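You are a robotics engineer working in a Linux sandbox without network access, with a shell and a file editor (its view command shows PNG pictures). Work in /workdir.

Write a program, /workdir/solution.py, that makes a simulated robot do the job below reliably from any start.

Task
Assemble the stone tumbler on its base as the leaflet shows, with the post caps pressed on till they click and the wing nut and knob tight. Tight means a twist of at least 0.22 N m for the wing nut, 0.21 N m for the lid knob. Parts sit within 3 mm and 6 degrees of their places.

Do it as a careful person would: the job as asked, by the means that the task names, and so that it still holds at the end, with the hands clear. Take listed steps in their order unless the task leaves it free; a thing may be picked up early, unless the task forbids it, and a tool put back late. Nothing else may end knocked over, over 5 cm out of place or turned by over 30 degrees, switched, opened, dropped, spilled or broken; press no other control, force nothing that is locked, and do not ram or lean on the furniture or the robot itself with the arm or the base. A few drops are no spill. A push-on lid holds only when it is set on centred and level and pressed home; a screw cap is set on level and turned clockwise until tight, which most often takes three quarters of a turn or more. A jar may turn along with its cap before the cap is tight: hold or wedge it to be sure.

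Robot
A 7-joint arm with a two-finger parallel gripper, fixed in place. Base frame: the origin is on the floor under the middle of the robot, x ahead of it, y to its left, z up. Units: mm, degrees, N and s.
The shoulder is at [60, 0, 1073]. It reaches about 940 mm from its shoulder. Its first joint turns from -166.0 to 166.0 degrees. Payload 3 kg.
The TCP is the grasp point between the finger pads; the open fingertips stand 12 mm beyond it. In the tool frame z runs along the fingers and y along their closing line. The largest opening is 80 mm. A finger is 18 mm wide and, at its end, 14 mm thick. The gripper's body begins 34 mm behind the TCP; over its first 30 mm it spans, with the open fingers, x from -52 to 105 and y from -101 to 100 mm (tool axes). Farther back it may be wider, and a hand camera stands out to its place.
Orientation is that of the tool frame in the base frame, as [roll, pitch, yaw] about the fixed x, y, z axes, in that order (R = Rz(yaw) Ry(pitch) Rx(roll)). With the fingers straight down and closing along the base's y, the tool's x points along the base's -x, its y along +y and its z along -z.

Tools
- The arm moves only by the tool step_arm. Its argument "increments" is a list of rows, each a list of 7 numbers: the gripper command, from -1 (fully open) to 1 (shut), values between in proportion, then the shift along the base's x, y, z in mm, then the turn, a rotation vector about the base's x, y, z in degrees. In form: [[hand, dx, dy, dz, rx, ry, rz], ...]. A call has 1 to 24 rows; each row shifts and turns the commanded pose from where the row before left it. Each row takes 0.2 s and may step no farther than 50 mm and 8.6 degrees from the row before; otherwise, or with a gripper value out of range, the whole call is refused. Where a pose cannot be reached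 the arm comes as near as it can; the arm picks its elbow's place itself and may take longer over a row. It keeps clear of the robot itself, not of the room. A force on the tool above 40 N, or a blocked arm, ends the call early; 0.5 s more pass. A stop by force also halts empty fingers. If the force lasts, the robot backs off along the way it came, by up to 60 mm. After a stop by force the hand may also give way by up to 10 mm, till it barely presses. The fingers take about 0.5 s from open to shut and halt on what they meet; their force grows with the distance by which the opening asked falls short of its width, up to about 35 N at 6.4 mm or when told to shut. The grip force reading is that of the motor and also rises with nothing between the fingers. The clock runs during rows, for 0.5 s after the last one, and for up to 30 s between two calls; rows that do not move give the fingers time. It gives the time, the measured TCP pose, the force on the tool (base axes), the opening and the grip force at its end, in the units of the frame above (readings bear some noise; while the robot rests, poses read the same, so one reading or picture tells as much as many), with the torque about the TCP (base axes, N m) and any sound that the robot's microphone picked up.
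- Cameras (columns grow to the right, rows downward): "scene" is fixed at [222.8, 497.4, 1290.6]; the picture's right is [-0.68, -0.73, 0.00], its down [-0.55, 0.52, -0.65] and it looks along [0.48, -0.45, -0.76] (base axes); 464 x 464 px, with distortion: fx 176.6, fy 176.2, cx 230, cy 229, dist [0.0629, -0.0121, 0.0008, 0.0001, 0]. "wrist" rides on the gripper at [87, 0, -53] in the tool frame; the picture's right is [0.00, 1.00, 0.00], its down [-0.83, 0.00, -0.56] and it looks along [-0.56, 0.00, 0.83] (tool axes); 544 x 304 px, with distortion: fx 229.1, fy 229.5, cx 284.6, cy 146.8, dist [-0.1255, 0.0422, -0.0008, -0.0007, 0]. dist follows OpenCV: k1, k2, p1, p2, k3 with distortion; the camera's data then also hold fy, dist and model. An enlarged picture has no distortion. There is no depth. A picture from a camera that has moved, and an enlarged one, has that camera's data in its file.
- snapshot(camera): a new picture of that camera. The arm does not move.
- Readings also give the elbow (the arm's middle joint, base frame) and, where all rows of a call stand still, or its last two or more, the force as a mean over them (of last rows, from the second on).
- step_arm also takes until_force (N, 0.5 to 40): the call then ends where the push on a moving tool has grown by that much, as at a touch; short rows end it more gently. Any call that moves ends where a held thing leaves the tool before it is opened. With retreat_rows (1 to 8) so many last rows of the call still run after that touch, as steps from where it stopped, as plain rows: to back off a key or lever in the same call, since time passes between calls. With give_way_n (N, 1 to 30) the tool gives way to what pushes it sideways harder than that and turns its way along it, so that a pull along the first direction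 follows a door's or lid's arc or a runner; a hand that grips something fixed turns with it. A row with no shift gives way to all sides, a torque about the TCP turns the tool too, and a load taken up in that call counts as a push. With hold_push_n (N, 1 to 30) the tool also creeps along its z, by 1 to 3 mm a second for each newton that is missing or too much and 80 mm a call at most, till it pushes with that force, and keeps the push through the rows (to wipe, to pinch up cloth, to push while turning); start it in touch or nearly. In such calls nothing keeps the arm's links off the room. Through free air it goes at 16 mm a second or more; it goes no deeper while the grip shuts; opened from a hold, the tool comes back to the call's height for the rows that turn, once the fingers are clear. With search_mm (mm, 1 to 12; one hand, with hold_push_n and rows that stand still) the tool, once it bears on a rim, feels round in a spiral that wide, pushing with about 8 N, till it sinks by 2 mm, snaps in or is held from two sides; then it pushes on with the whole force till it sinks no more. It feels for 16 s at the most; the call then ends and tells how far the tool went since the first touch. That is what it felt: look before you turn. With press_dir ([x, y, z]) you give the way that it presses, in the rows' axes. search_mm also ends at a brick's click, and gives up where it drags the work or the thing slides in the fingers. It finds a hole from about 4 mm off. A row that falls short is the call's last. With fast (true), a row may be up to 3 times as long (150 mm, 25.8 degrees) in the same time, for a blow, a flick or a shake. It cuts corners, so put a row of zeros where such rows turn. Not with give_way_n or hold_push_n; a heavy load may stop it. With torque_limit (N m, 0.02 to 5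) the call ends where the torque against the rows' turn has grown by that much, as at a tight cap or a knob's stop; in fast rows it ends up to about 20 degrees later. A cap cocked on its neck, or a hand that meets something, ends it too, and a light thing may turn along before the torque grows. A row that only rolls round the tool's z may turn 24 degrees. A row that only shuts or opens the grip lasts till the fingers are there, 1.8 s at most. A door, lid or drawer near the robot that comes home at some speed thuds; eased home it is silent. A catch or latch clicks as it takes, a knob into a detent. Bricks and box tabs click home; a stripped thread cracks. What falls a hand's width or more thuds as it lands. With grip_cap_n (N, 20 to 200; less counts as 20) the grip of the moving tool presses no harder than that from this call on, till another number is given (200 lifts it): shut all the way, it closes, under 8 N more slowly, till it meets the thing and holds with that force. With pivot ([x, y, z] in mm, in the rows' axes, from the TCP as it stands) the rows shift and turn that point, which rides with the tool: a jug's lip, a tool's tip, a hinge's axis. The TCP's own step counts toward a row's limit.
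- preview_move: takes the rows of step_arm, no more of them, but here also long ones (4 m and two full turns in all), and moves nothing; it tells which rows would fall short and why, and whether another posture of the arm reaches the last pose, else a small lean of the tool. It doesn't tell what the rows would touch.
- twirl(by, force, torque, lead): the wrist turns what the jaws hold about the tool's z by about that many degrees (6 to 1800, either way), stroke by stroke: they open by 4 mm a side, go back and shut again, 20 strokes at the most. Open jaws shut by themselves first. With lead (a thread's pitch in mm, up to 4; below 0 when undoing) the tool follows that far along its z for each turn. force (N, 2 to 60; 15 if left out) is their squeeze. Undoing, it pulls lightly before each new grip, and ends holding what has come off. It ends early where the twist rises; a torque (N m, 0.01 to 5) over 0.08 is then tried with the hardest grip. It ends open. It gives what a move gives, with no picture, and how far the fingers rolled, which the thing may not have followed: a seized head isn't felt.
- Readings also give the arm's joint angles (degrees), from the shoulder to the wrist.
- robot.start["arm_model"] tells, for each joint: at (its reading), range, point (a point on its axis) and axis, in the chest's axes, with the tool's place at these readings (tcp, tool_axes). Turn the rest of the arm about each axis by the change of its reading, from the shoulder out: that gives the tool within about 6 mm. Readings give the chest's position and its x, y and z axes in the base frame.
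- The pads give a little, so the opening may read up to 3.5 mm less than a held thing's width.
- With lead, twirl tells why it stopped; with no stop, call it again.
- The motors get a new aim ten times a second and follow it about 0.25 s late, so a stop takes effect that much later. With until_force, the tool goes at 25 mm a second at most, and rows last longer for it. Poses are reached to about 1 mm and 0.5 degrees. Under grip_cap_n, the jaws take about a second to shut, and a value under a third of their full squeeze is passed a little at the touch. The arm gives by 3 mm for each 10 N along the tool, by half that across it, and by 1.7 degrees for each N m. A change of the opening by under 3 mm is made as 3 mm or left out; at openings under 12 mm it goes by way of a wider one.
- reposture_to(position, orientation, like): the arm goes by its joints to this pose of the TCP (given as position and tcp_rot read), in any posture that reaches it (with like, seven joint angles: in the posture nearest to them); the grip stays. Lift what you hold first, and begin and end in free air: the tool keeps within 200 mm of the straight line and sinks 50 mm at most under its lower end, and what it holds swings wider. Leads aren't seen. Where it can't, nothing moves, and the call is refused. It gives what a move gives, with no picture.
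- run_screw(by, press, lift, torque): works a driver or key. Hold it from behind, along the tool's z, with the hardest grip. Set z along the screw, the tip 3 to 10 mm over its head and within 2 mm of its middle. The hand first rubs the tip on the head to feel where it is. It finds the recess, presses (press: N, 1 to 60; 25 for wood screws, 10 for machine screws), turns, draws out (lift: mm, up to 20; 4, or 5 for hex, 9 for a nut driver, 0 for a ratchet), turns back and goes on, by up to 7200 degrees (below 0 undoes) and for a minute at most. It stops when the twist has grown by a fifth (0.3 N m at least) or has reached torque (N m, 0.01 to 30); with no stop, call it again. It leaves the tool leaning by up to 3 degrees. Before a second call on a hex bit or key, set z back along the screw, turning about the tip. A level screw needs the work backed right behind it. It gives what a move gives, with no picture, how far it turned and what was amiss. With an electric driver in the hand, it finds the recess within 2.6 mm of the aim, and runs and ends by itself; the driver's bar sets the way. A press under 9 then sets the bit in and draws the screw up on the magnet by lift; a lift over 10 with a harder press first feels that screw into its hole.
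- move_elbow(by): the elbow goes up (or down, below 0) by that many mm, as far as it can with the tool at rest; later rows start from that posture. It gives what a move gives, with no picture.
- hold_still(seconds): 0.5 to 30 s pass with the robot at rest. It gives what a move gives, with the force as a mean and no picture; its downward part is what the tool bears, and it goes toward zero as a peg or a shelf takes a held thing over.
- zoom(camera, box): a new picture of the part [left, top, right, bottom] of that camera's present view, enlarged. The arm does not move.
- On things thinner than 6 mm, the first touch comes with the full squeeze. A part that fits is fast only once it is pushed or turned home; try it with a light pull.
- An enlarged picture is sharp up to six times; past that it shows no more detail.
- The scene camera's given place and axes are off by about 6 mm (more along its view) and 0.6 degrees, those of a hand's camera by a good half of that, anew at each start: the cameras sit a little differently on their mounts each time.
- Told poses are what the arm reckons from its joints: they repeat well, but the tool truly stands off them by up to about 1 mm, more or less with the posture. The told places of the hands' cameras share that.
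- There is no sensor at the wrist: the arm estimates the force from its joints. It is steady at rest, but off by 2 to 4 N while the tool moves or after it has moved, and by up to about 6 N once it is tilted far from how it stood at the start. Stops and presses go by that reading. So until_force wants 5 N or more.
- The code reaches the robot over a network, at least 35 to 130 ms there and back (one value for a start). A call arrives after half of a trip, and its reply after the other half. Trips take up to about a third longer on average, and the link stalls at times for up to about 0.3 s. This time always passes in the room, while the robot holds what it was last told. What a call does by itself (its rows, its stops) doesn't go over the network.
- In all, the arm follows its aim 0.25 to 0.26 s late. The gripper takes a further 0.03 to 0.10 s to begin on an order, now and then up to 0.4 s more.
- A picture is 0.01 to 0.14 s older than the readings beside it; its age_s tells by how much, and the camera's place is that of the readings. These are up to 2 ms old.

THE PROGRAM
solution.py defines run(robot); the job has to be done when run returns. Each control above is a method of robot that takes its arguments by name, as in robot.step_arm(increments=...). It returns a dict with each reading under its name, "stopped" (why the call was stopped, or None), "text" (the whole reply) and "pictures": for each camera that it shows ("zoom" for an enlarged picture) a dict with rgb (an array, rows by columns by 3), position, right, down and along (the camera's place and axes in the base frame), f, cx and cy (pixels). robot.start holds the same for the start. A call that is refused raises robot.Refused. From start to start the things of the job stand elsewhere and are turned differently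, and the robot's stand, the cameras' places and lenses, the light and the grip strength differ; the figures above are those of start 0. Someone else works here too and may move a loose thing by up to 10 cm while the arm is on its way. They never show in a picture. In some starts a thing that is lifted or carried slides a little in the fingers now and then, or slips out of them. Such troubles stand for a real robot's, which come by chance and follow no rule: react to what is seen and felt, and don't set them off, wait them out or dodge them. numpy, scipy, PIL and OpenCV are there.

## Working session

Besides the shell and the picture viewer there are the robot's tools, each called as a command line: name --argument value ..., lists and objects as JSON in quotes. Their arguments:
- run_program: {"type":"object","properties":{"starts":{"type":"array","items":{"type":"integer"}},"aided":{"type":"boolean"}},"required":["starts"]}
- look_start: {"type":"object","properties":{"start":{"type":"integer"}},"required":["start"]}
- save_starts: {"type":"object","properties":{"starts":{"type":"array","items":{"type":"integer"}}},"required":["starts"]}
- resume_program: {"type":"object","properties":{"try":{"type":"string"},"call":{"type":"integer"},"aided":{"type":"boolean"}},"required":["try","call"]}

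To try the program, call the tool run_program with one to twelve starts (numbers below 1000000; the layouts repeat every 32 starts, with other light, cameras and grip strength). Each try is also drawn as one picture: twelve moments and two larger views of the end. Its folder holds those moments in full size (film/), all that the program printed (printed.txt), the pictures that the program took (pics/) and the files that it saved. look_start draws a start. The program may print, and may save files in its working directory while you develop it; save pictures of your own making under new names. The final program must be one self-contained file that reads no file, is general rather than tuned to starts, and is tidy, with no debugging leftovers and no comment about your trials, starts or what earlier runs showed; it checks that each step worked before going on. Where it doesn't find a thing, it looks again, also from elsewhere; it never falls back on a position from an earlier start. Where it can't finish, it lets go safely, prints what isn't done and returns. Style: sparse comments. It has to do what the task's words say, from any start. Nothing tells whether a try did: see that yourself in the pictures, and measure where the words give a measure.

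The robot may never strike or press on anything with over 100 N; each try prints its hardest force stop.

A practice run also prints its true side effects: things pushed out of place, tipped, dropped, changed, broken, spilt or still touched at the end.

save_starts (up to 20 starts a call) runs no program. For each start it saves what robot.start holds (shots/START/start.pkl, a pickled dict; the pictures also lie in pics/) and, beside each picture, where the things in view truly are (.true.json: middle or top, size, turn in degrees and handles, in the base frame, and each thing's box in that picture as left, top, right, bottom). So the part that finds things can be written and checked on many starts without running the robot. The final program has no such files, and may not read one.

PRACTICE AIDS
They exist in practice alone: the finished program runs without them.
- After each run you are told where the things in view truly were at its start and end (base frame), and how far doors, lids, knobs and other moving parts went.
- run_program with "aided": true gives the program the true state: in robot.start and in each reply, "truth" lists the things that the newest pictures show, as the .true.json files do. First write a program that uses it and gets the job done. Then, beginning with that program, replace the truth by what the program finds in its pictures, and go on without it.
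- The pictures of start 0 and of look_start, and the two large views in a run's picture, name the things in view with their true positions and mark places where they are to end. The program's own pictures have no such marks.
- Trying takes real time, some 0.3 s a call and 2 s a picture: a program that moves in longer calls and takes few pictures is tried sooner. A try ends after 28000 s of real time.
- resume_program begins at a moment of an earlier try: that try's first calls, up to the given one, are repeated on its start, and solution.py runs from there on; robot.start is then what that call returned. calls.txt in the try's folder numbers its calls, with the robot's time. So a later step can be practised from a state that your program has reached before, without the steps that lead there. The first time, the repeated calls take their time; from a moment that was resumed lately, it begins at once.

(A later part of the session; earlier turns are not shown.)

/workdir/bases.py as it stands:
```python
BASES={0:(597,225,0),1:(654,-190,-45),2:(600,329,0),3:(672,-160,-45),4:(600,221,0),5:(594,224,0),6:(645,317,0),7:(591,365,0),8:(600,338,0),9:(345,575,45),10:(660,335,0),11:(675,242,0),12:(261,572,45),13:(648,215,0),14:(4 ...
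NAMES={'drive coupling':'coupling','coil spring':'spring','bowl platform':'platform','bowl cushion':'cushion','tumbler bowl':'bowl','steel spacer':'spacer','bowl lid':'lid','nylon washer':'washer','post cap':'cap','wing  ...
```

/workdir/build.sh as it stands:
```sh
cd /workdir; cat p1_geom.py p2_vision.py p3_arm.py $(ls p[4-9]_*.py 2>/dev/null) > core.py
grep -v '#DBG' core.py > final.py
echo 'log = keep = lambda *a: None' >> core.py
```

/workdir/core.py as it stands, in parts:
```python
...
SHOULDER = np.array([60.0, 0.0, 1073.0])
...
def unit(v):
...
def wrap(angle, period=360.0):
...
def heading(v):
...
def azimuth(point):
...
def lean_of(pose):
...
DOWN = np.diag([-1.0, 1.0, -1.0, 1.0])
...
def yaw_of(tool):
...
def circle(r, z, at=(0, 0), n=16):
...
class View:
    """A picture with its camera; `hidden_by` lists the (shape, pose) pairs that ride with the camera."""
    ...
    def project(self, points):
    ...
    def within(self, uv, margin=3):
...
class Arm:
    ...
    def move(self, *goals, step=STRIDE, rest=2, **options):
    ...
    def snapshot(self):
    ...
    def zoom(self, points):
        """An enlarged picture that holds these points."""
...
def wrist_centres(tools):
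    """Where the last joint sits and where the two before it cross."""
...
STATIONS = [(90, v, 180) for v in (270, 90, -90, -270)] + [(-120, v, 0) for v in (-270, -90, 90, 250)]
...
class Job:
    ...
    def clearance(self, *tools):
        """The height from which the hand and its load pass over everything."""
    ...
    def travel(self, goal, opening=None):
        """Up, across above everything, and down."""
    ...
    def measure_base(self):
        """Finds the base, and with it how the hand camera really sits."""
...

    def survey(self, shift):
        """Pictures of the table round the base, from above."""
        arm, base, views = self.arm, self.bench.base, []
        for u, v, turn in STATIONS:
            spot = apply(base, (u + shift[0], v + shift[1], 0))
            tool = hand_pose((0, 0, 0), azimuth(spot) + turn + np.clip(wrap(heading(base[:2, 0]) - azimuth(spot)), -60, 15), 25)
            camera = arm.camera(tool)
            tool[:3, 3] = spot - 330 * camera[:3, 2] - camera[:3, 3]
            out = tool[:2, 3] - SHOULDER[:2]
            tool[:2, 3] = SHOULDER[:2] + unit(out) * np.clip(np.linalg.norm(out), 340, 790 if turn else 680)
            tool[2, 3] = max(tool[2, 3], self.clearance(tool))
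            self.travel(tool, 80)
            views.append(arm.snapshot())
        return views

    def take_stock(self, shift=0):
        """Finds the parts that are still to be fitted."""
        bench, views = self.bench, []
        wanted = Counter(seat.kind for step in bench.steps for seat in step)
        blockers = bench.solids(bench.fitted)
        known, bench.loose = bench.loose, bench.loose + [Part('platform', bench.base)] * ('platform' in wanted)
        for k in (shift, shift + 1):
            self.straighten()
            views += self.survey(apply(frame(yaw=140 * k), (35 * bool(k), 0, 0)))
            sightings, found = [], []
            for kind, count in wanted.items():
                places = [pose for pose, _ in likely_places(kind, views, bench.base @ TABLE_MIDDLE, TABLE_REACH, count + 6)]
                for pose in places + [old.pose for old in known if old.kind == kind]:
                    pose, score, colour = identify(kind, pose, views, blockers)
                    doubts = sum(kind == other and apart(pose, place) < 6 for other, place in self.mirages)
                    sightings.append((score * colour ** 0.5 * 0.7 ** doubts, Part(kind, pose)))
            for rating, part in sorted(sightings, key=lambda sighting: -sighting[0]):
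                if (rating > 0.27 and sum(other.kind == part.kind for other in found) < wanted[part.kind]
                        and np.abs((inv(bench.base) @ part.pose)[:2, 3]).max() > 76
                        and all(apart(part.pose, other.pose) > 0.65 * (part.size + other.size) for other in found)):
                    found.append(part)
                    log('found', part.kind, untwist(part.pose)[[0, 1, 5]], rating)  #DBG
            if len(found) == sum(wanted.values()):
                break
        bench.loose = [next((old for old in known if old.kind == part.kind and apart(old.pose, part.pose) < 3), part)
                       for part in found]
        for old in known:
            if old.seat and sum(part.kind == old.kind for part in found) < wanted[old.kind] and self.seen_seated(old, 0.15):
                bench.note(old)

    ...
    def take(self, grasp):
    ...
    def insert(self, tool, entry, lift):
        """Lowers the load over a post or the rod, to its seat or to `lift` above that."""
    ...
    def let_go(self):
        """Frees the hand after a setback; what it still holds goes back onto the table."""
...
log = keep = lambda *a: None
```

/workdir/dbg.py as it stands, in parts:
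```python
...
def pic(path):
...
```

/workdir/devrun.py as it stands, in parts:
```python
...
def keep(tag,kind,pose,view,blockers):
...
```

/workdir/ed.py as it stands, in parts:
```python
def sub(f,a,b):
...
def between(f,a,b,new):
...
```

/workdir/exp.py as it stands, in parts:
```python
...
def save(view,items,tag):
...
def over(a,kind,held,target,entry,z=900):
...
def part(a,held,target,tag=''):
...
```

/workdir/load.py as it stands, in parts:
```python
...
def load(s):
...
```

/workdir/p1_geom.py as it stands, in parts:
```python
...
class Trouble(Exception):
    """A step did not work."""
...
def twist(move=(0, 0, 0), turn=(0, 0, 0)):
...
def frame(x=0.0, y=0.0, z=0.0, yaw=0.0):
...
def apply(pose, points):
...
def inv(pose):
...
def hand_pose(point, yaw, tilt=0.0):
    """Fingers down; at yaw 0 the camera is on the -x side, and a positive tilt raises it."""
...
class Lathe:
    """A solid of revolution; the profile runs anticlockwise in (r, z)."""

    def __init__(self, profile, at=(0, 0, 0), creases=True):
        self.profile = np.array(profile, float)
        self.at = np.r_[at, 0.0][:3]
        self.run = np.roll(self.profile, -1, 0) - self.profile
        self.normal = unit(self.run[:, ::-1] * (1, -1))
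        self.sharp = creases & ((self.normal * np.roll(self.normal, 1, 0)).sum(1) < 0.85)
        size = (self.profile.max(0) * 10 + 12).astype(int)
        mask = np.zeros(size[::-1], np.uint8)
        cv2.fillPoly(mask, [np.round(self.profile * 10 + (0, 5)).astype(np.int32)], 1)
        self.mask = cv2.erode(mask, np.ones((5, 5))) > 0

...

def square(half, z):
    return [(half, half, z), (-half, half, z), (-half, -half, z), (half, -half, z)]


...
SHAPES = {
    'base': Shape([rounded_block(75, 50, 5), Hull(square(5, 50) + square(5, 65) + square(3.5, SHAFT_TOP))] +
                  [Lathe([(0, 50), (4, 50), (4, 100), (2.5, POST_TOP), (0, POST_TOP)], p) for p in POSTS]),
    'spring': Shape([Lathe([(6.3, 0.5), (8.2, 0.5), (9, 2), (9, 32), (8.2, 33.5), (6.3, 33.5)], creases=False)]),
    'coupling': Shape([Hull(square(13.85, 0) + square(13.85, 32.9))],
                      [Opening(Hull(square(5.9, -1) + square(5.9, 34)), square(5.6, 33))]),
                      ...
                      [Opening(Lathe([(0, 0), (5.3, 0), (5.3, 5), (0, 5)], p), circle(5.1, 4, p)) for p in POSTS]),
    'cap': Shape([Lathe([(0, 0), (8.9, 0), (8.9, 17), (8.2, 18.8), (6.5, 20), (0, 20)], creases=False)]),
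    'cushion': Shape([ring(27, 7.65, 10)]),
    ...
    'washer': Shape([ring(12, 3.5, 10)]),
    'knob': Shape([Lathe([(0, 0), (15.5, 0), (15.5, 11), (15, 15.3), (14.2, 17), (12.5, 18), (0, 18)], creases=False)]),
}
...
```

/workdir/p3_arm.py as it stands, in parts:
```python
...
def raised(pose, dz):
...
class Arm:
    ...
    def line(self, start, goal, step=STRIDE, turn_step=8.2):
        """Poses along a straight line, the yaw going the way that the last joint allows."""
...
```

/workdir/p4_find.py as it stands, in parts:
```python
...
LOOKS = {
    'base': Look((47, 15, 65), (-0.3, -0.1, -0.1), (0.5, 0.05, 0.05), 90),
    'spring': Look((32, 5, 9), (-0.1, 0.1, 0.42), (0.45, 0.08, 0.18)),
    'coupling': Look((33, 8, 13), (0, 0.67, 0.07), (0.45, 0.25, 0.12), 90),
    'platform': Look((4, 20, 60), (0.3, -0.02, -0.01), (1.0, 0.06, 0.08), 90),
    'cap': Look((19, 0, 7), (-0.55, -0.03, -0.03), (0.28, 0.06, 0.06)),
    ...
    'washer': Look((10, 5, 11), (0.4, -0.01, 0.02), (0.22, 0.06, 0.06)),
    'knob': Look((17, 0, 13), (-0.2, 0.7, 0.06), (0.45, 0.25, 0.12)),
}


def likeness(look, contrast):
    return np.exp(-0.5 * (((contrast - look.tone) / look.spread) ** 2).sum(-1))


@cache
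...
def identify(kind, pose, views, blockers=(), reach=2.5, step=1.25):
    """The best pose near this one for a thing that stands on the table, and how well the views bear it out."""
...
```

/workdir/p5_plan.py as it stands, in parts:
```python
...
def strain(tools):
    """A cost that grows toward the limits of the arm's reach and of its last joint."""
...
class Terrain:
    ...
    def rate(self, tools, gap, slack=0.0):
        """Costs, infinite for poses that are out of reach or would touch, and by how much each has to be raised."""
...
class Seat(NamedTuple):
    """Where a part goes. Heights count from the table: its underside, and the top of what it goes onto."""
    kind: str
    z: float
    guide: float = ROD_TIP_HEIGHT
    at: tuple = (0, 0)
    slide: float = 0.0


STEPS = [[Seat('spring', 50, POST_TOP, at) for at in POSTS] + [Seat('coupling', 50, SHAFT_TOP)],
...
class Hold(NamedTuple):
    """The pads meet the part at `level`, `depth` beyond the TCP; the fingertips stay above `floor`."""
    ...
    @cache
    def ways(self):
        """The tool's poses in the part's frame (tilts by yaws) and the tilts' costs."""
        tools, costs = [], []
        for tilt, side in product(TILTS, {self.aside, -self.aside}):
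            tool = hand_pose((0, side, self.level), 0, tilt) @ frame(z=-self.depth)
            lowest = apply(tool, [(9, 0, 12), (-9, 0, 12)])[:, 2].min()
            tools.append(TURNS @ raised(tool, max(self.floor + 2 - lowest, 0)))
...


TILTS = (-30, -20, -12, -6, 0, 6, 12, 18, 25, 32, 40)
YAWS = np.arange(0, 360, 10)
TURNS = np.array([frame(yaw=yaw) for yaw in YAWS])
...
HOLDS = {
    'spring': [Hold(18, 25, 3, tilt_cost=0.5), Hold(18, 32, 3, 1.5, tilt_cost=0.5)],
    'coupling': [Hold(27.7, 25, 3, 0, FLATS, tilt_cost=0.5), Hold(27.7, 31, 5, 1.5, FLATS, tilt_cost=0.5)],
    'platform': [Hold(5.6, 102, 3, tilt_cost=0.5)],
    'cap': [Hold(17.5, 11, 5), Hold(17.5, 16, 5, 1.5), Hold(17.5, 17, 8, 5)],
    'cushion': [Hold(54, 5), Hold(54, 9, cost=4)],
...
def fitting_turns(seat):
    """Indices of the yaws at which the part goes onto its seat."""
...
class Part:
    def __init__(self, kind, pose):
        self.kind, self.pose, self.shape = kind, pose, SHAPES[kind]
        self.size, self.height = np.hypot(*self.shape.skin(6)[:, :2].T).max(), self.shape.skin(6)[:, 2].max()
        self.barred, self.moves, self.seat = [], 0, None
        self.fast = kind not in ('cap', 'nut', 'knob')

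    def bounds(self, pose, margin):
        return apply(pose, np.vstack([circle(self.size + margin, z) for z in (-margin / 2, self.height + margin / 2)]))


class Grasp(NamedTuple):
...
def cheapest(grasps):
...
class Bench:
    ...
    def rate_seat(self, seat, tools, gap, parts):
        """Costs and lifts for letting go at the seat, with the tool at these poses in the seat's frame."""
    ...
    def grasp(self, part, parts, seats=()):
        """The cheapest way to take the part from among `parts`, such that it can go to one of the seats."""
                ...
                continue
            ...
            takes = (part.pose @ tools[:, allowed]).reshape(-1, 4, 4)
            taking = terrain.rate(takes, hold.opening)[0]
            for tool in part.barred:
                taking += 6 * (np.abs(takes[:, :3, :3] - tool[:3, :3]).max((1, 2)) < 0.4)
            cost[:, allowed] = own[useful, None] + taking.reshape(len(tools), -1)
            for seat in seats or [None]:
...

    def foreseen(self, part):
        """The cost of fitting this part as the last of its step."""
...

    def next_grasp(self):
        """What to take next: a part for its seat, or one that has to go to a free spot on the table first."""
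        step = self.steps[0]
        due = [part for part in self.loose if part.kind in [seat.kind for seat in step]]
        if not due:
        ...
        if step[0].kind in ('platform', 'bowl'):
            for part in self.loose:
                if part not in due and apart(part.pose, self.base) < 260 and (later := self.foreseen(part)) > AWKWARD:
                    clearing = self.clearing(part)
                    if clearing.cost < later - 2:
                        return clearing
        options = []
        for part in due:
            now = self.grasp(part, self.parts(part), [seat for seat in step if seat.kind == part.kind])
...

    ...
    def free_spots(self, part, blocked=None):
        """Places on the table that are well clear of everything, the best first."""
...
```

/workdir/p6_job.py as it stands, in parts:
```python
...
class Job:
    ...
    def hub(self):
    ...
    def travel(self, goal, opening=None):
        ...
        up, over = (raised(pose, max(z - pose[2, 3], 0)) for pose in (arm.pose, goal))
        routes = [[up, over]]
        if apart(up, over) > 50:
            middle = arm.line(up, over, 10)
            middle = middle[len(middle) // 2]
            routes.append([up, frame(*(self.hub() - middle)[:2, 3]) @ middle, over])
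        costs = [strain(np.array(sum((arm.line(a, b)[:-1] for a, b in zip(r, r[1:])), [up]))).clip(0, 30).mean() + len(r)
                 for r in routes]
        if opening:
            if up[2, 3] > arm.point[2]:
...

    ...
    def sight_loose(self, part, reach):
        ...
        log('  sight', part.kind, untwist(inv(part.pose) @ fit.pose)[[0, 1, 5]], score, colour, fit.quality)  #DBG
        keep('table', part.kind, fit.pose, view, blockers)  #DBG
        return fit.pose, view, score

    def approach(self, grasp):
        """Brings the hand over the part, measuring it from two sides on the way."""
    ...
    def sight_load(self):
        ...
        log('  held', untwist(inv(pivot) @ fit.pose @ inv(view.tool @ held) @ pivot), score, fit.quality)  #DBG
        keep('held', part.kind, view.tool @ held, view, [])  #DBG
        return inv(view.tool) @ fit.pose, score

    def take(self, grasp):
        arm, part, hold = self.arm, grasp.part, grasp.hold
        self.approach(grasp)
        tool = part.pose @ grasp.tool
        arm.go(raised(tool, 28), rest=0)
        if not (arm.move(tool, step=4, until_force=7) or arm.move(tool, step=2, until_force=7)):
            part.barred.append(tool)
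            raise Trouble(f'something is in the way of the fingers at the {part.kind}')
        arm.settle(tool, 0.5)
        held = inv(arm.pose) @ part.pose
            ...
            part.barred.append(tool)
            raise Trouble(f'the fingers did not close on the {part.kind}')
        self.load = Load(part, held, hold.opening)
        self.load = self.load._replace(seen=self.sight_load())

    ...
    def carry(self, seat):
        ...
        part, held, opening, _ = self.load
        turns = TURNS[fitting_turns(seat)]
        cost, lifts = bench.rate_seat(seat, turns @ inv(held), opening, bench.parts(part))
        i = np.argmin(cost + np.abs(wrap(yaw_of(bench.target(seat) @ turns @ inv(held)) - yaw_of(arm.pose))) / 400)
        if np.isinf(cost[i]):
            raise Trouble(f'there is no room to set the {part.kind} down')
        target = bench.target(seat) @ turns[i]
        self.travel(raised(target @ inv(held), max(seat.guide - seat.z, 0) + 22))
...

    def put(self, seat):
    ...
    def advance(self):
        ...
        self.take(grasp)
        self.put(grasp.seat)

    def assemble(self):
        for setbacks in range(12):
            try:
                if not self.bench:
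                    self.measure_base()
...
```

```bash
cd /workdir; cat > /tmp/a.py <<'E'
import sys; sys.path.insert(0,'/workdir')
from dbg import *
import glob
ims=[]
for f in sorted(glob.glob('runs/037_start0/pics/*_wrist.png')):
    n=int(f.split('/')[-1][:3])
    if not 260<n<330: continue
    v=View(pic(f)); uv=v.project(np.array([393,-115,740.]))
    if v.within(uv,10):
        x,y=uv.astype(int); a=np.pad(v.rgb,((40,40),(40,40),(0,0)))[y:y+80,x:x+80]
        ims.append(cv2.resize(a,None,fx=4,fy=4,interpolation=cv2.INTER_CUBIC)); print(n,uv,v.eye)
Image.fromarray(np.hstack(ims[:4])).save('v.png')
E
python3 /tmp/a.py
```

```text
276 [260.29  82.96] [ 429.   -81.5 1062.7]
278 [136.97  86.  ] [ 429.6   98.1 1062.7]
280 [22.53 88.69] [ 429.8  278.  1062.5]
300 [213.99  75.24] [ 440.5  -15.9 1061.4]
303 [95.11 78.58] [ 441.3  164.3 1061.1]
```

View /workdir/v.png

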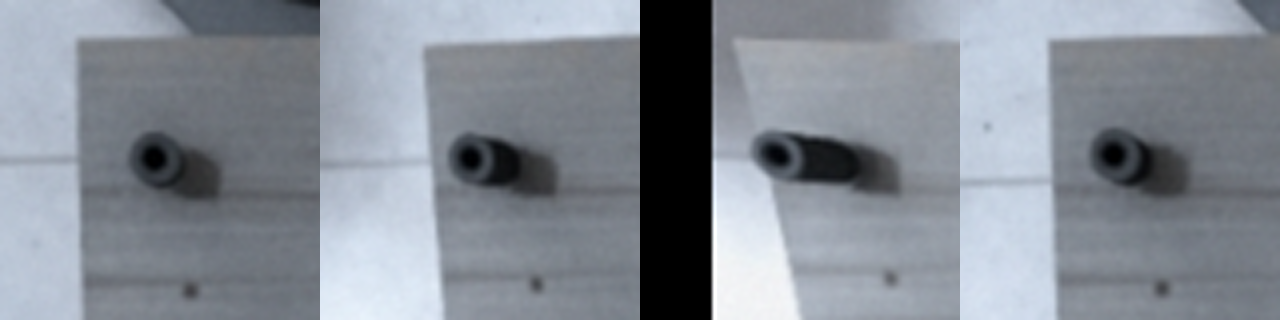

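```bash
cd /workdir; for d in runs/*; do if [ -f $d/log.txt ]; then echo "$d grasps=$(grep -c GRASP $d/log.txt) $(grep -E 'left the tool|slipped' $d/log.txt | grep -v PRINT | sed 's/the held thing left the tool; the commanded pose is now the measured one//' | tr '\n' ';' | cut -c1-250) slid>1: $(grep ' slid ' $d/log.txt | awk '$2>1.0{printf "%s ",$2}')"; fi; done
```

```text
runs/027_start5 grasps=14    ! 52 step_arm stopped in row 5:   [775.1, 211.1, 857.4] []; slid>1: 
runs/031_start13 grasps=8    ! 306 step_arm stopped in row 8:   [666.2, 505.9, 966.8] []; slid>1: 
runs/031_start5 grasps=18  slid>1: 
runs/032_start5 grasps=0  slid>1: 
runs/033_start13 grasps=20    ! 434 step_arm stopped in row 4:   [566.9, -92.2, 821.8] [];   ! 661 step_arm stopped in row 1:  pop [669.8, 273.8, 898.3] []; slid>1: 1.58 1.15 1.42 
runs/034_start5 grasps=0  slid>1: 
runs/035_start5 grasps=0  slid>1: 
runs/036_start13 grasps=24  slid>1: 1.09 1.35 1.04 1.26 
runs/037_start0 grasps=11    ! 92 step_arm stopped in row 4:   [459.7, 329.7, 844.9] [];   ! 229 step_arm stopped in row 13:  thud [529.6, 148.2, 977.2] []; slid>1: 1.68 
```

```bash
cd /workdir; sed -n 222,250p runs/036_start13/log.txt | cut -c1-200; sed -n 298,306p runs/036_start13/calls.txt
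```

```text
  seated [-1.  0.  2. -0.] 0.84
   # 58 [([648.0, 275.0, 824.0], 0)]
straighten [ 203.59 -112.59  229.9 ]
GRASP bowl 2.61 tilt 40.00 bowl@[0 0] 549.90
  rod [-0.49  1.09] 0.35 0.27
   # 59 
  rod [-1.05  0.27] 0.60 0.54
   # 60 
  rod at [-1.03  0.27]
  sight bowl [-0.33 -1.54 -0.  ] 0.64 0.81 0.57
   # 61 [([729.0, 512.0, 767.0], 0)]
   ! 304 step_arm None  [691.9, 451.8, 978.8] ['out of reach, approached as far as the arm can']
PRINT Setback: the arm stopped on its way: out of reach, approached as far as the arm can.
found bowl [727.91 514.34   0.15] 0.68
found lid [530.99 578.57   0.15] 0.64
found knob [508.15  46.01   0.15] 0.60
found washer [495.81 -15.27   0.15] 0.54
found nut [450.04 419.99 120.15] 0.48
found spacer [568.51 -92.58   0.15] 0.34
GRASP bowl 1.10 tilt 40.00 bowl@[0 0] 599.90
  rod [-0.55  0.4 ] 0.57 0.58
   # 62 
  rod [-0.6   1.51] 0.39 0.31
   # 63 
  rod at [-0.68  0.43]
  sight bowl [-0.25  0.27 -0.  ] 0.62 0.81 0.56
   # 64 [([729.0, 512.0, 767.0], 0)]
   ! 333 step_arm None  [688.4, 451.2, 978.1] ['out of reach, approached as far as the arm can']
PRINT Setback: the arm stopped on its way: out of reach, approached as far as the arm can.
298 554.6 s step_arm
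299 558.6 s step_arm
300 558.8 s zoom
301 560.0 s step_arm
302 564.3 s step_arm
303 564.4 s zoom
304 566.7 s step_arm
305 567.9 s step_arm
306 573.4 s step_arm
```

```bash
cd /workdir; cat > /tmp/a.py <<'E'
import sys; sys.path.insert(0,'/workdir')
from dbg import *
K=pickle.load(open('runs/036_start13/kept.pkl','rb'))
for i in (60,61,64,67):
    k=K[i]; t=k['view'].tool; print(i,k['tag'],k['kind'],t[:3,3],yaw_of(t),lean_of(t@DOWN),azimuth(t[:3,3]),np.linalg.norm(wrist_centres(t[None])[1]-SHOULDER))
E
python3 /tmp/a.py; grep -n "arm_model" -r *.py | head -3; python3 -c "
import pickle;d=pickle.load(open('/workdir/shots/13/start.pkl','rb'));import pprint;pprint.pprint(d['arm_model']); print(d.keys())"
```

```text
60 rod rod [649.03 274.48 975.33] 149.76771180066987 0.5138367115894367 24.984738520933522 573.1374595887492
61 table bowl [691.48 453.16 978.5 ] 60.33767357876959 0.5827678088842824 35.66383586033688 700.4916409556868
64 table bowl [690.   451.63 978.5 ] 60.41138731446338 0.27386801278771095 35.635784336488896 696.6351048463972
67 table bowl [690.1  451.6  978.29] 59.760563686690325 0.2005654242296719 35.629524402646304 697.0944402927126
{'at': [-4.42, -21.76, -16.43, 141.63, -7.1, 59.37, -16.17],
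 'axis': [[0.0, 0.0, 1.0],
          [0.077, 0.997, 0.0],
          [-0.3697, 0.0286, 0.9287],
          [0.3358, 0.9361, 0.1049],
          [0.8277, -0.24, -0.5073],
          [0.2776, 0.9607, -0.0016],
          [0.002, -0.0023, -1.0]],
 'point': [[60.0, 0.0, 0.0],
           [60.0, 0.0, 0.0],
           [-56.8, 9.0, 293.5],
           [14.7, -19.9, 322.8],
           [369.6, -133.3, 198.6],
           [369.6, -133.3, 198.6],
           [454.3, -158.0, 91.8]],
 'range': [[-164.0, 164.0],
           [-99.0, 99.0],
           [-164.0, 164.0],
           [6.0, 174.0],
           [-164.0, 164.0],
           [-33.0, 179.0],
           [-209.0, 119.0]],
 'slides': [False, False, False, False, False, False, False],
 'tcp': [454.5, -158.2, -8.2],
 'tool_axes': [[-1.0, -0.0009, -0.002],
               [-0.0009, 1.0, -0.0023],
               [0.002, -0.0023, -1.0]]}
dict_keys(['stopped', 'text', 't', 'position', 'tcp_rot', 'ft_force', 'moment', 'finger_gap', 'gripper_force', 'joint angles', 'elbow', 'chest position', 'chest axes', 'pictures', 'arm_model'])
```

```bash
cd /workdir; cat ed.py
cp -r p1_geom.py p2_vision.py p3_arm.py p4_find.py p5_plan.py p6_job.py /tmp/ ; mkdir -p bak1; cp p?_*.py bak1/; grep -n "\.kind" p5_plan.py p6_job.py | grep -E "SHAPES|LOOKS|identify|HOLDS"
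```

```text
def sub(f,a,b):
    s=open(f).read(); assert s.count(a)==1,(f,a,s.count(a)); open(f,'w').write(s.replace(a,b))
def between(f,a,b,new):
    s=open(f).read(); assert s.count(a)==1,(f,a,s.count(a)); i=s.index(a); j=s.index(b,i) if b else len(s); open(f,'w').write(s[:i]+new+s[j:])
p5_plan.py:160:    return np.flatnonzero(YAWS % (90 if seat.guide and LOOKS[seat.kind].period == 90 else 10) == 0)
p5_plan.py:165:        self.kind, self.pose, self.shape = kind, pose, SHAPES[kind]
p5_plan.py:218:        for hold in HOLDS[part.kind]:
p6_job.py:182:        pose = identify(part.kind, part.pose, [view], blockers, reach, 1.0)[0]
p6_job.py:183:        pose, score, colour = identify(part.kind, pose, [view], blockers, 1.0, 0.5)
p6_job.py:184:        fit = Fit(part.shape, pose, [view], (2, 2, 0, 0, 0, 3 * bool(LOOKS[part.kind].period)), blockers=blockers, reach=0.8)
```

```bash
cd /workdir; cat > /tmp/e.py <<'E'
import sys; sys.path.insert(0,'/workdir')
from ed import *
f='p1_geom.py'
sub(f,'''    """A solid of revolution; the profile runs anticlockwise in (r, z)."""

    def __init__(self, profile, at=(0, 0, 0), creases=True):''','''    """A solid of revolution; the profile runs anticlockwise in (r, z), and bends by over `crease` degrees show."""

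    def __init__(self, profile, at=(0, 0, 0), crease=32):''')
sub(f,"self.sharp = creases & ((self.normal * np.roll(self.normal, 1, 0)).sum(1) < 0.85)","self.sharp = (self.normal * np.roll(self.normal, 1, 0)).sum(1) < np.cos(np.radians(crease))")
sub(f,"(6.3, 33.5)], creases=False)","(6.3, 33.5)], crease=120)")
sub(f,"Lathe([(0, 0), (8.9, 0), (8.9, 17), (8.2, 18.8), (6.5, 20), (0, 20)], creases=False)","Lathe([(4.2, 0), (8.9, 0), (8.9, 17), (8.2, 18.8), (6.5, 20), (0, 20), (0, 14), (4.2, 14)], crease=60)")
sub(f,"(0, 18)], creases=False)","(0, 18)], crease=60)")
sub(f,'''def square(half, z):''','''class Tipped:
    """A shape that has fallen over by that angle, its top toward x."""

    def __init__(self, shape, angle):
        turn = twist(turn=(0, angle, 0)) @ frame(yaw=90)
        points = apply(turn, shape.skin(2.5))
        self.shape, self.pose = shape, frame(-(points[:, 0].min() + points[:, 0].max()) / 2, 0, -points[:, 2].min()) @ turn

    def contains(self, points):
        return self.shape.contains(apply(inv(self.pose), points))

    def skin(self, step):
        return apply(self.pose, self.shape.skin(step))

    def edges(self, eye, step):
        points, tangents = self.shape.edges(apply(inv(self.pose), eye), step)
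        return apply(self.pose, points), tangents @ self.pose[:3, :3].T


def square(half, z):''')
sub(f,'''crease=60)]),
}
''','''crease=60)]),
}
SHAPES.update({f'lying {kind}': Tipped(SHAPES[kind], 90) for kind in ('spring', 'coupling', 'cap', 'spacer', 'nut', 'washer', 'knob')})
SHAPES.update({f'upturned {kind}': Tipped(SHAPES[kind], 180) for kind in ('cap', 'nut', 'knob')})
''')
f='p4_find.py'
sub(f,'''(0.45, 0.25, 0.12)),
}
''','''(0.45, 0.25, 0.12)),
}
LOOKS.update({form: LOOKS[form.split()[1]]._replace(face=face, period=period) for form, face, period in (
    ('lying spring', (15, 0, 8), 180), ('lying coupling', (27.7, 0, 13), 180), ('lying cap', (15, 0, 8), 360),
    ('lying spacer', (21, 0, 5), 180), ('lying nut', (15, 0, 7), 360), ('lying washer', (19, 0, 5), 180),
    ('lying knob', (23, 0, 8), 360), ('upturned cap', (20, 5, 9), 0), ('upturned nut', (19, 6, 9), 180),
    ('upturned knob', (18, 7, 15), 0))})
''')
f='p5_plan.py'
sub(f,'''    """Where a part goes. Heights count from the table: its underside, and the top of what it goes onto."""''','''    """Where a part goes. Heights count from the table: its underside, and the top of what it goes onto.

    It may be let go up to `slide` above that. A fallen part is set down with the hand at `tilt`.
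    """''')
sub(f,"    slide: float = 0.0\n","    slide: float = 0.0\n    tilt: float = None\n")
between(f,"    @cache\n    def ways(self):","TILTS = ",'''    def tool(self, tilt, side=0.0):
        tool = hand_pose((0, side, self.level), 0, tilt) @ frame(z=-self.depth)
        return raised(tool, max(self.floor + 2 - apply(tool, FINGERTIPS)[:, 2].min(), 0))

    @cache
    def ways(self):
        """The tool's poses in the part's frame (tilts by yaws) and the tilts' costs."""
        ways = list(product(TILTS, {self.aside, -self.aside}))
        return (np.array([TURNS @ self.tool(tilt, side) for tilt, side in ways]),
                np.array([self.cost + self.tilt_cost * ((tilt - self.best_tilt) / 16) ** 2 for tilt, _ in ways]))


FINGERTIPS = [(9, 0, 12), (-9, 0, 12)]
ROLLS = {(45, -30): 0, (-30, 45): 1, (37, -30): 3, (-21, 47): 4, (0, 0): 12, (25, 25): 13, (-20, -20): 13}
''')
sub(f,'''    def __init__(self, kind, pose):
        self.kind, self.pose, self.shape = kind, pose, SHAPES[kind]
''','''    """`form` is the kind, with 'lying' or 'upturned' before it if the part has fallen over."""

    def __init__(self, form, pose):
        self.form, self.kind, self.pose, self.shape = form, form.split()[-1], pose, SHAPES[form]
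''')
sub(f,"self.fast = kind not in ('cap', 'nut', 'knob')","self.fast, self.fallen = self.kind not in ('cap', 'nut', 'knob'), form != self.kind")
sub(f,'''    def foreseen(self, part):''','''    def righting(self, part):
        """A grasp that rolls a fallen part toward upright by tilting the hand, or else only gets it into the open."""
        parts, period, options = self.parts(part), LOOKS[part.form].period or 10, []
        hold = Hold(43 if part.kind == 'nut' else HOLDS[part.kind][0].width, part.height / 2, 0)
        terrain, spots = self.terrain(part.pose, parts), list(self.free_spots(part))[:4]
        for (first, last), own in ROLLS.items():
            tools = TURNS[(YAWS + 180 * (last > first)) % (period if last != first else min(period, 180)) == 0] @ hold.tool(first)
            taking = own + terrain.rate(part.pose @ tools, hold.opening)[0] + part.shunned(part.pose @ tools)
            for rank, spot in enumerate(spots if np.isfinite(taking.min()) else []):
                placing = self.rate_seat(spot, TURNS @ hold.tool(last), hold.opening, parts)[0].min() + rank / 2
                options.append(Grasp(taking.min() + placing, part, hold, tools[taking.argmin()], spot._replace(tilt=last)))
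        return cheapest(options)

    def foreseen(self, part):''')
sub(f,'''            taking = terrain.rate(takes, hold.opening)[0]
            for tool in part.barred:
                taking += 6 * (np.abs(takes[:, :3, :3] - tool[:3, :3]).max((1, 2)) < 0.4)
''','''            taking = terrain.rate(takes, hold.opening)[0] + part.shunned(takes)
''')
sub(f,'''    def bounds(self, pose, margin):''','''    def shunned(self, tools):
        """Extra costs for coming at the part in a way that has failed before."""
        return sum(6 * (np.abs(tools[:, :3, :3] - tool[:3, :3]).max((1, 2)) < 0.4) for tool in self.barred)

    def bounds(self, pose, margin):''')
sub(f,'''        step = self.steps[0]
        due = ''','''        for part in self.loose:
            if part.fallen:
                if np.isinf((grasp := self.righting(part)).cost):
                    raise Trouble(f'there is no room to grip the {part.form}')
                return grasp
        step = self.steps[0]
        due = ''')
f='p6_job.py'
between(f,"        routes = [[up, over]]\n","        if opening:",'''        middle = arm.line(up, over, 10)
        middle = middle[len(middle) // 2]
        routes = [[up, over], [up, frame(*(self.hub() - middle)[:2, 3]) @ middle, over]]
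        strains = [strain(np.array(sum((arm.line(a, b)[:-1] for a, b in zip(r, r[1:])), [up]))) for r in routes]
        costs = [np.clip(s - s[[0, -1]].clip(0, 30).min(), 0, 200).mean() + len(r) for s, r in zip(strains, routes)]
''')
sub(f,"pose = identify(part.kind, part.pose, [view], blockers, reach, 1.0)[0]","pose = identify(part.form, part.pose, [view], blockers, reach, 1.0)[0]")
sub(f,"identify(part.kind, pose, [view], blockers, 1.0, 0.5)","identify(part.form, pose, [view], blockers, 1.0, 0.5)")
sub(f,"bool(LOOKS[part.kind].period)","bool(LOOKS[part.form].period)")
sub(f,"keep('table', part.kind,","keep('table', part.form,")
sub(f,"keep('held', part.kind,","keep('held', part.form,")
sub(f,'''        self.approach(grasp)
        tool = part.pose @ grasp.tool
''','''        part.barred.append(part.pose @ grasp.tool)
        self.approach(grasp)
        tool = part.pose @ grasp.tool
''')
sub(f,'''            part.barred.append(tool)
            raise Trouble(f'something is in the way of the fingers at the {part.kind}')''','''            raise Trouble(f'something is in the way of the fingers at the {part.kind}')''')
sub(f,'''            part.barred.append(tool)
            raise Trouble(f'the fingers did not close on the {part.kind}')
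''','''            raise Trouble(f'the fingers did not close on the {part.kind}')
        part.barred.pop()
''')
sub(f,'''        turns = TURNS[fitting_turns(seat)]
''','''        turns = TURNS[fitting_turns(seat)]
        if seat.tilt is not None:
            tool = hand_pose((0, 0, 0), 0, seat.tilt)
            lowest = min(apply(tool @ held, part.shape.skin(2.5))[:, 2].min(), apply(tool, FINGERTIPS)[:, 2].min() - 2)
            turns = turns @ raised(tool, -lowest) @ held
''')
sub(f,'''        self.put(grasp.seat)

''','''        self.put(grasp.seat)
        if grasp.part.fallen:
            self.bench.loose.remove(grasp.part)
            raise Trouble(f'the {grasp.part.kind} had fallen over')

''')
E
python3 /tmp/e.py && sh build.sh && python3 -c "import core" && sed -n 28,52p p6_job.py; cat t10.py
```

```text
    def clearance(self, *tools):
        """The height from which the hand and its load pass over everything."""
        points = hand_points(80).T
        if self.load:
            points = np.vstack([points, apply(self.load.pose, self.load.part.shape.skin(6))])
        ceiling = self.bench.ceiling(self.load and self.load.part)
        return ceiling + 18 - min((points @ tool[2, :3]).min() for tool in tools)

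    def hub(self):
        az = azimuth(self.bench.base[:3, 3]) - 10
        return hand_pose(apply(frame(*SHOULDER[:2], 0, az), (500, 0, TABLE + 320)), az + 45)

    def travel(self, goal, opening=None):
        """Up, across above everything, and down."""
        arm = self.arm
        z = self.clearance(arm.pose, goal)
        up, over = (raised(pose, max(z - pose[2, 3], 0)) for pose in (arm.pose, goal))
        middle = arm.line(up, over, 10)
        middle = middle[len(middle) // 2]
        routes = [[up, over], [up, frame(*(self.hub() - middle)[:2, 3]) @ middle, over]]
        strains = [strain(np.array(sum((arm.line(a, b)[:-1] for a, b in zip(r, r[1:])), [up]))) for r in routes]
        costs = [np.clip(s - s[[0, -1]].clip(0, 30).min(), 0, 200).mean() + len(r) for s, r in zip(strains, routes)]
        if opening:
            if up[2, 3] > arm.point[2]:
from load import *
import time,sys
RAD=dict(spring=9.5,coupling=19,platform=85,cap=9,cushion=27,bowl=74,spacer=14,nut=21,lid=75,washer=12,knob=16)
def layout(seed,Bs):
    r=np.random.default_rng(seed); B=Bs[seed%len(Bs)]; parts=[]
    while True:
      parts=[]; ok=True
      for k in['bowl','lid','platform','cushion','coupling','nut','knob','spacer','washer']+['spring']*4+['cap']*4:
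        for _ in range(500):
            lo,hi={'bowl':((20,130),(118,335)),'lid':((-150,180),(-75,370)),'platform':((25,-300),(105,-165))}.get(k,((-235+RAD[k],-355+RAD[k]),(185,200)))
            p=r.uniform(lo,hi); P=B@frame(*p,0,r.uniform(0,360)); rr=np.linalg.norm(P[:2,3]-SHOULDER[:2])
            db=min(np.linalg.norm(np.maximum(np.abs(p)-75,0)),np.linalg.norm(np.maximum(np.abs(p)-(13,98),0)))-RAD[k]
            dc=np.linalg.norm(np.vstack([np.linspace(a,b,20) for a,b in zip(CABLE,CABLE[1:])])[:,:2]-p,axis=1).min()-RAD[k]
            if db>(-3 if k=='bowl' else 13) and dc>8 and 275<rr<(890 if RAD[k]>50 else 830) and all(apart(P,q)>RAD[k]+RAD[kk]+(14 if 'bowl' in(k,kk) else 20) for kk,q in parts): parts.append((k,P)); break
        else: ok=False
      if ok: return B,parts
def sim(B,parts,tag):
    b=Bench(B); b.loose=[Part(k,p) for k,p in parts]; out=[]; t=time.time()
    d=lambda p:f"{p.kind}{apply(inv(B),p.pose[:3,3])[:2].round()}r{np.linalg.norm(p.pose[:2,3]-SHOULDER[:2]):.0f}"
    try:
        for n in range(30):
            if not b.steps: break
            g=b.next_grasp(); p=g.part
            if not g.seat.guide: out.append(f'MOVE {d(p)} c{g.cost:.0f}->{np.round(g.seat.at)}')
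            elif g.cost>8: out.append(f'{d(p)} c{g.cost:.0f} t{lean_of(g.tool@DOWN):.0f}')
            p.pose=b.target(g.seat); p.moves+=1; p.seat=g.seat; g.seat.guide and b.note(p)
        else: out.append('LOOP')
    except Trouble as e: out.append(f'FAIL {e} '+' '.join(d(p) for p in b.loose if p.kind in [s.kind for s in b.steps[0]]))
    if len(sys.argv)<2 or any(w in ' '.join(out) for w in('FAIL','LOOP','bowl','platform','lid')): print(tag,f'{time.time()-t:.0f}s','; '.join(out),flush=True)
if __name__=='__main__':
  D=[load(s) for s in STARTS]
  if len(sys.argv)<2:
    for s,d in zip(STARTS,D):
        ps=d['parts']+([('knob',d['B']@frame(-90,-345))] if len(d['parts'])<17 else []); sim(d['B'],ps,s)
  else:
    for seed in range(int(sys.argv[1]),int(sys.argv[2])): sim(*layout(seed,[d['B'] for d in D]),seed)
```

```bash
cd /workdir; cat > /tmp/e.py <<'E'
import sys; sys.path.insert(0,'/workdir')
from ed import *
f='p6_job.py'
sub(f,"        costs = [np.clip(s - s[[0, -1]].clip(0, 30).min(), 0, 200).mean() + len(r) for s, r in zip(strains, routes)]\n",
"        costs = [len(r) + 2 * np.isinf(s).sum() + s.clip(0, 6).max() / 2 for s, r in zip(strains, routes)]\n")
between(f,"    def survey(self, shift):","    def take_stock",'''    def look_at(self, spot, yaw, tilt):
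        """Aims the hand camera at the spot, as well as the arm's reach allows."""
        tool = hand_pose((0, 0, 0), azimuth(spot) + yaw, tilt)
        camera = self.arm.camera(tool)
        tool[:3, 3] = spot - 330 * camera[:3, 2] - camera[:3, 3]
        out = tool[:2, 3] - SHOULDER[:2]
        tool[:2, 3] = SHOULDER[:2] + unit(out) * np.clip(np.linalg.norm(out), 340, 735 - 55 * np.cos(np.radians(yaw)) if tilt else 740)
        tool[2, 3] = max(tool[2, 3], self.clearance(tool))
        self.travel(tool, 80)

    def survey(self, shift):
        """Pictures of the table round the base, from above."""
        base, views = self.bench.base, []
        for u, v, turn in STATIONS:
            spot = apply(base, (u + shift[0], v + shift[1], 0))
            self.look_at(spot, turn + np.clip(wrap(heading(base[:2, 0]) - azimuth(spot)), -60, 15), 25)
            views.append(self.arm.snapshot())
        return views

''')
E
python3 /tmp/e.py; sh build.sh
cat > exp.py <<'E'
import core, devrun, pickle, copy
from core import *
from devrun import log, keep
from bases import NAMES
def bare(v):
    v=copy.copy(v); v.__dict__.pop('tones',None); v.__dict__.pop('clear',None); v.hidden_by=[]; return v
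def main(robot):
    job=Job(robot); a=job.arm; job.measure_base(); job.take_stock(0); b=job.bench
    done=[]
    for kind in ('spring','cap','cap','coupling','knob','spacer','washer','nut'):
        opts=[b.righting(p) for p in b.loose if p.kind==kind and p not in done]
        g=cheapest(opts); p=g.part
        log('ROLL',kind,g.cost,lean_of(g.tool@DOWN),g.seat,g.seat.tilt,a.reply['t'])
        if kind=='nut': g=g._replace(hold=g.hold._replace(width=19))
        try:
            job.take(g); job.put(g.seat); done.append(p)
            a.move(raised(a.pose,60)); r=robot.snapshot(camera='wrist')
            log('  truth',p.pose[:3,3],[(t['centre'],t.get('tilt'),t['yaw']) for t in r['truth'] if NAMES[t['name']]==kind])
        except Trouble as e:
            log('trouble',e); job.let_go()
    out=dict(base=b.base,loose=[(p.kind,p.pose,p in done) for p in b.loose],mount=a.mount,offset=a.offset)
    out['survey']=[bare(v) for v in job.survey((0,0))]
    T={}
    out['zooms']=[]
    for p in done:
        vs=[]; spot=np.r_[p.pose[:2,3],740]
        for yaw,tilt in ((180,25),(90,0),(0,0),(-90,0)):
            job.look_at(spot,yaw,tilt); vs.append(bare(a.zoom(spot+np.vstack([circle(35,-12),circle(35,25)]))))
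        out['zooms'].append((p.kind,vs,devrun.LAST['truth']))
        pickle.dump(out,open('exp.pkl','wb'))
def run(robot): devrun.run(robot,main)
E
printf "import sys; sys.path.insert(0,'/workdir')\nfrom exp import run\n" > solution.py; python3 -c "import exp"
```

```text
(no output)
```

run_program --starts '[3]' --aided true

```text
start 3: the program ran to its end; ended at 211 s after 97 calls; force stops 2, the hardest at 40 N; side effects: none; picture: runs/038_start3/film.png
truly, at the start (base frame, mm): drive coupling middle [824.0, -184.0, 746.0], turned -94.0 degrees; coil spring middle [569.0, -122.0, 747.0], turned -164.0 degrees; coil spring middle [806.0, -255.0, 747.0], turned -153.0 degrees; coil spring middle [567.0, -305.0, 747.0], turned 158.0 degrees; coil spring middle [566.0, -11.0, 747.0], turned 134.0 degrees; bowl platform middle [541.0, -429.0, 794.0], turned -48.0 degrees; bowl cushion middle [330.0, -240.0, 735.0], turned -95.0 degrees; tumbler bowl middle [891.0, -53.0, 767.0], turned -37.0 degrees; steel spacer middle [518.0, -245.0, 735.0], turned -38.0 degrees; bowl lid middle [739.0, 54.0, 744.0], turned -133.0 degrees; nylon washer middle [519.0, -170.0, 735.0], turned -145.0 degrees; post cap middle [591.0, 33.0, 740.0], turned 59.0 degrees; post cap middle [686.0, -295.0, 740.0], turned 109.0 degrees; post cap middle [466.0, -142.0, 740.0], turned 72.0 degrees; post cap middle [455.0, -310.0, 740.0], turned 22.0 degrees; wing nut middle [628.0, -44.0, 739.0], turned -30.0 degrees
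truly, at the end (base frame, mm): drive coupling middle [824.0, -184.0, 746.0], turned -94.0 degrees; coil spring middle [569.0, -122.0, 747.0], turned -164.0 degrees; coil spring middle [806.0, -255.0, 747.0], turned -153.0 degrees; coil spring middle [567.0, -305.0, 747.0], turned 158.0 degrees; coil spring middle [446.0, -202.0, 739.0], turned -144.0 degrees; bowl platform middle [541.0, -429.0, 794.0], turned -48.0 degrees; bowl cushion middle [330.0, -240.0, 735.0], turned -95.0 degrees; tumbler bowl middle [891.0, -53.0, 767.0], turned -37.0 degrees; steel spacer middle [518.0, -245.0, 735.0], turned -38.0 degrees; bowl lid middle [739.0, 54.0, 744.0], turned -133.0 degrees; nylon washer middle [519.0, -170.0, 735.0], turned -145.0 degrees; post cap middle [591.0, 33.0, 740.0], turned 59.0 degrees; post cap middle [686.0, -295.0, 740.0], turned 109.0 degrees; post cap middle [496.0, -52.0, 739.0], turned 139.0 degrees; post cap middle [422.0, -344.0, 739.0], turned 89.0 degrees; wing nut middle [628.0, -44.0, 739.0], turned -30.0 degrees
Traceback (most recent call last):
  File "/workdir/devrun.py", line 30, in run
    try: (main or core.run)(Spy(robot))
         ~~~~~~~~~~~~~~~~~~^^^^^^^^^^^^
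  File "/workdir/exp.py", line 13, in main
    log('ROLL',kind,g.cost,lean_of(g.tool@DOWN),g.seat,g.seat.tilt,a.reply['t'])
                                   ~~~~~~^~~~~
ValueError: matmul: Input operand 0 does not have enough dimensions (has 0, gufunc core with signature (n?,k),(k,m?)->(n?,m?) requires 1)
```

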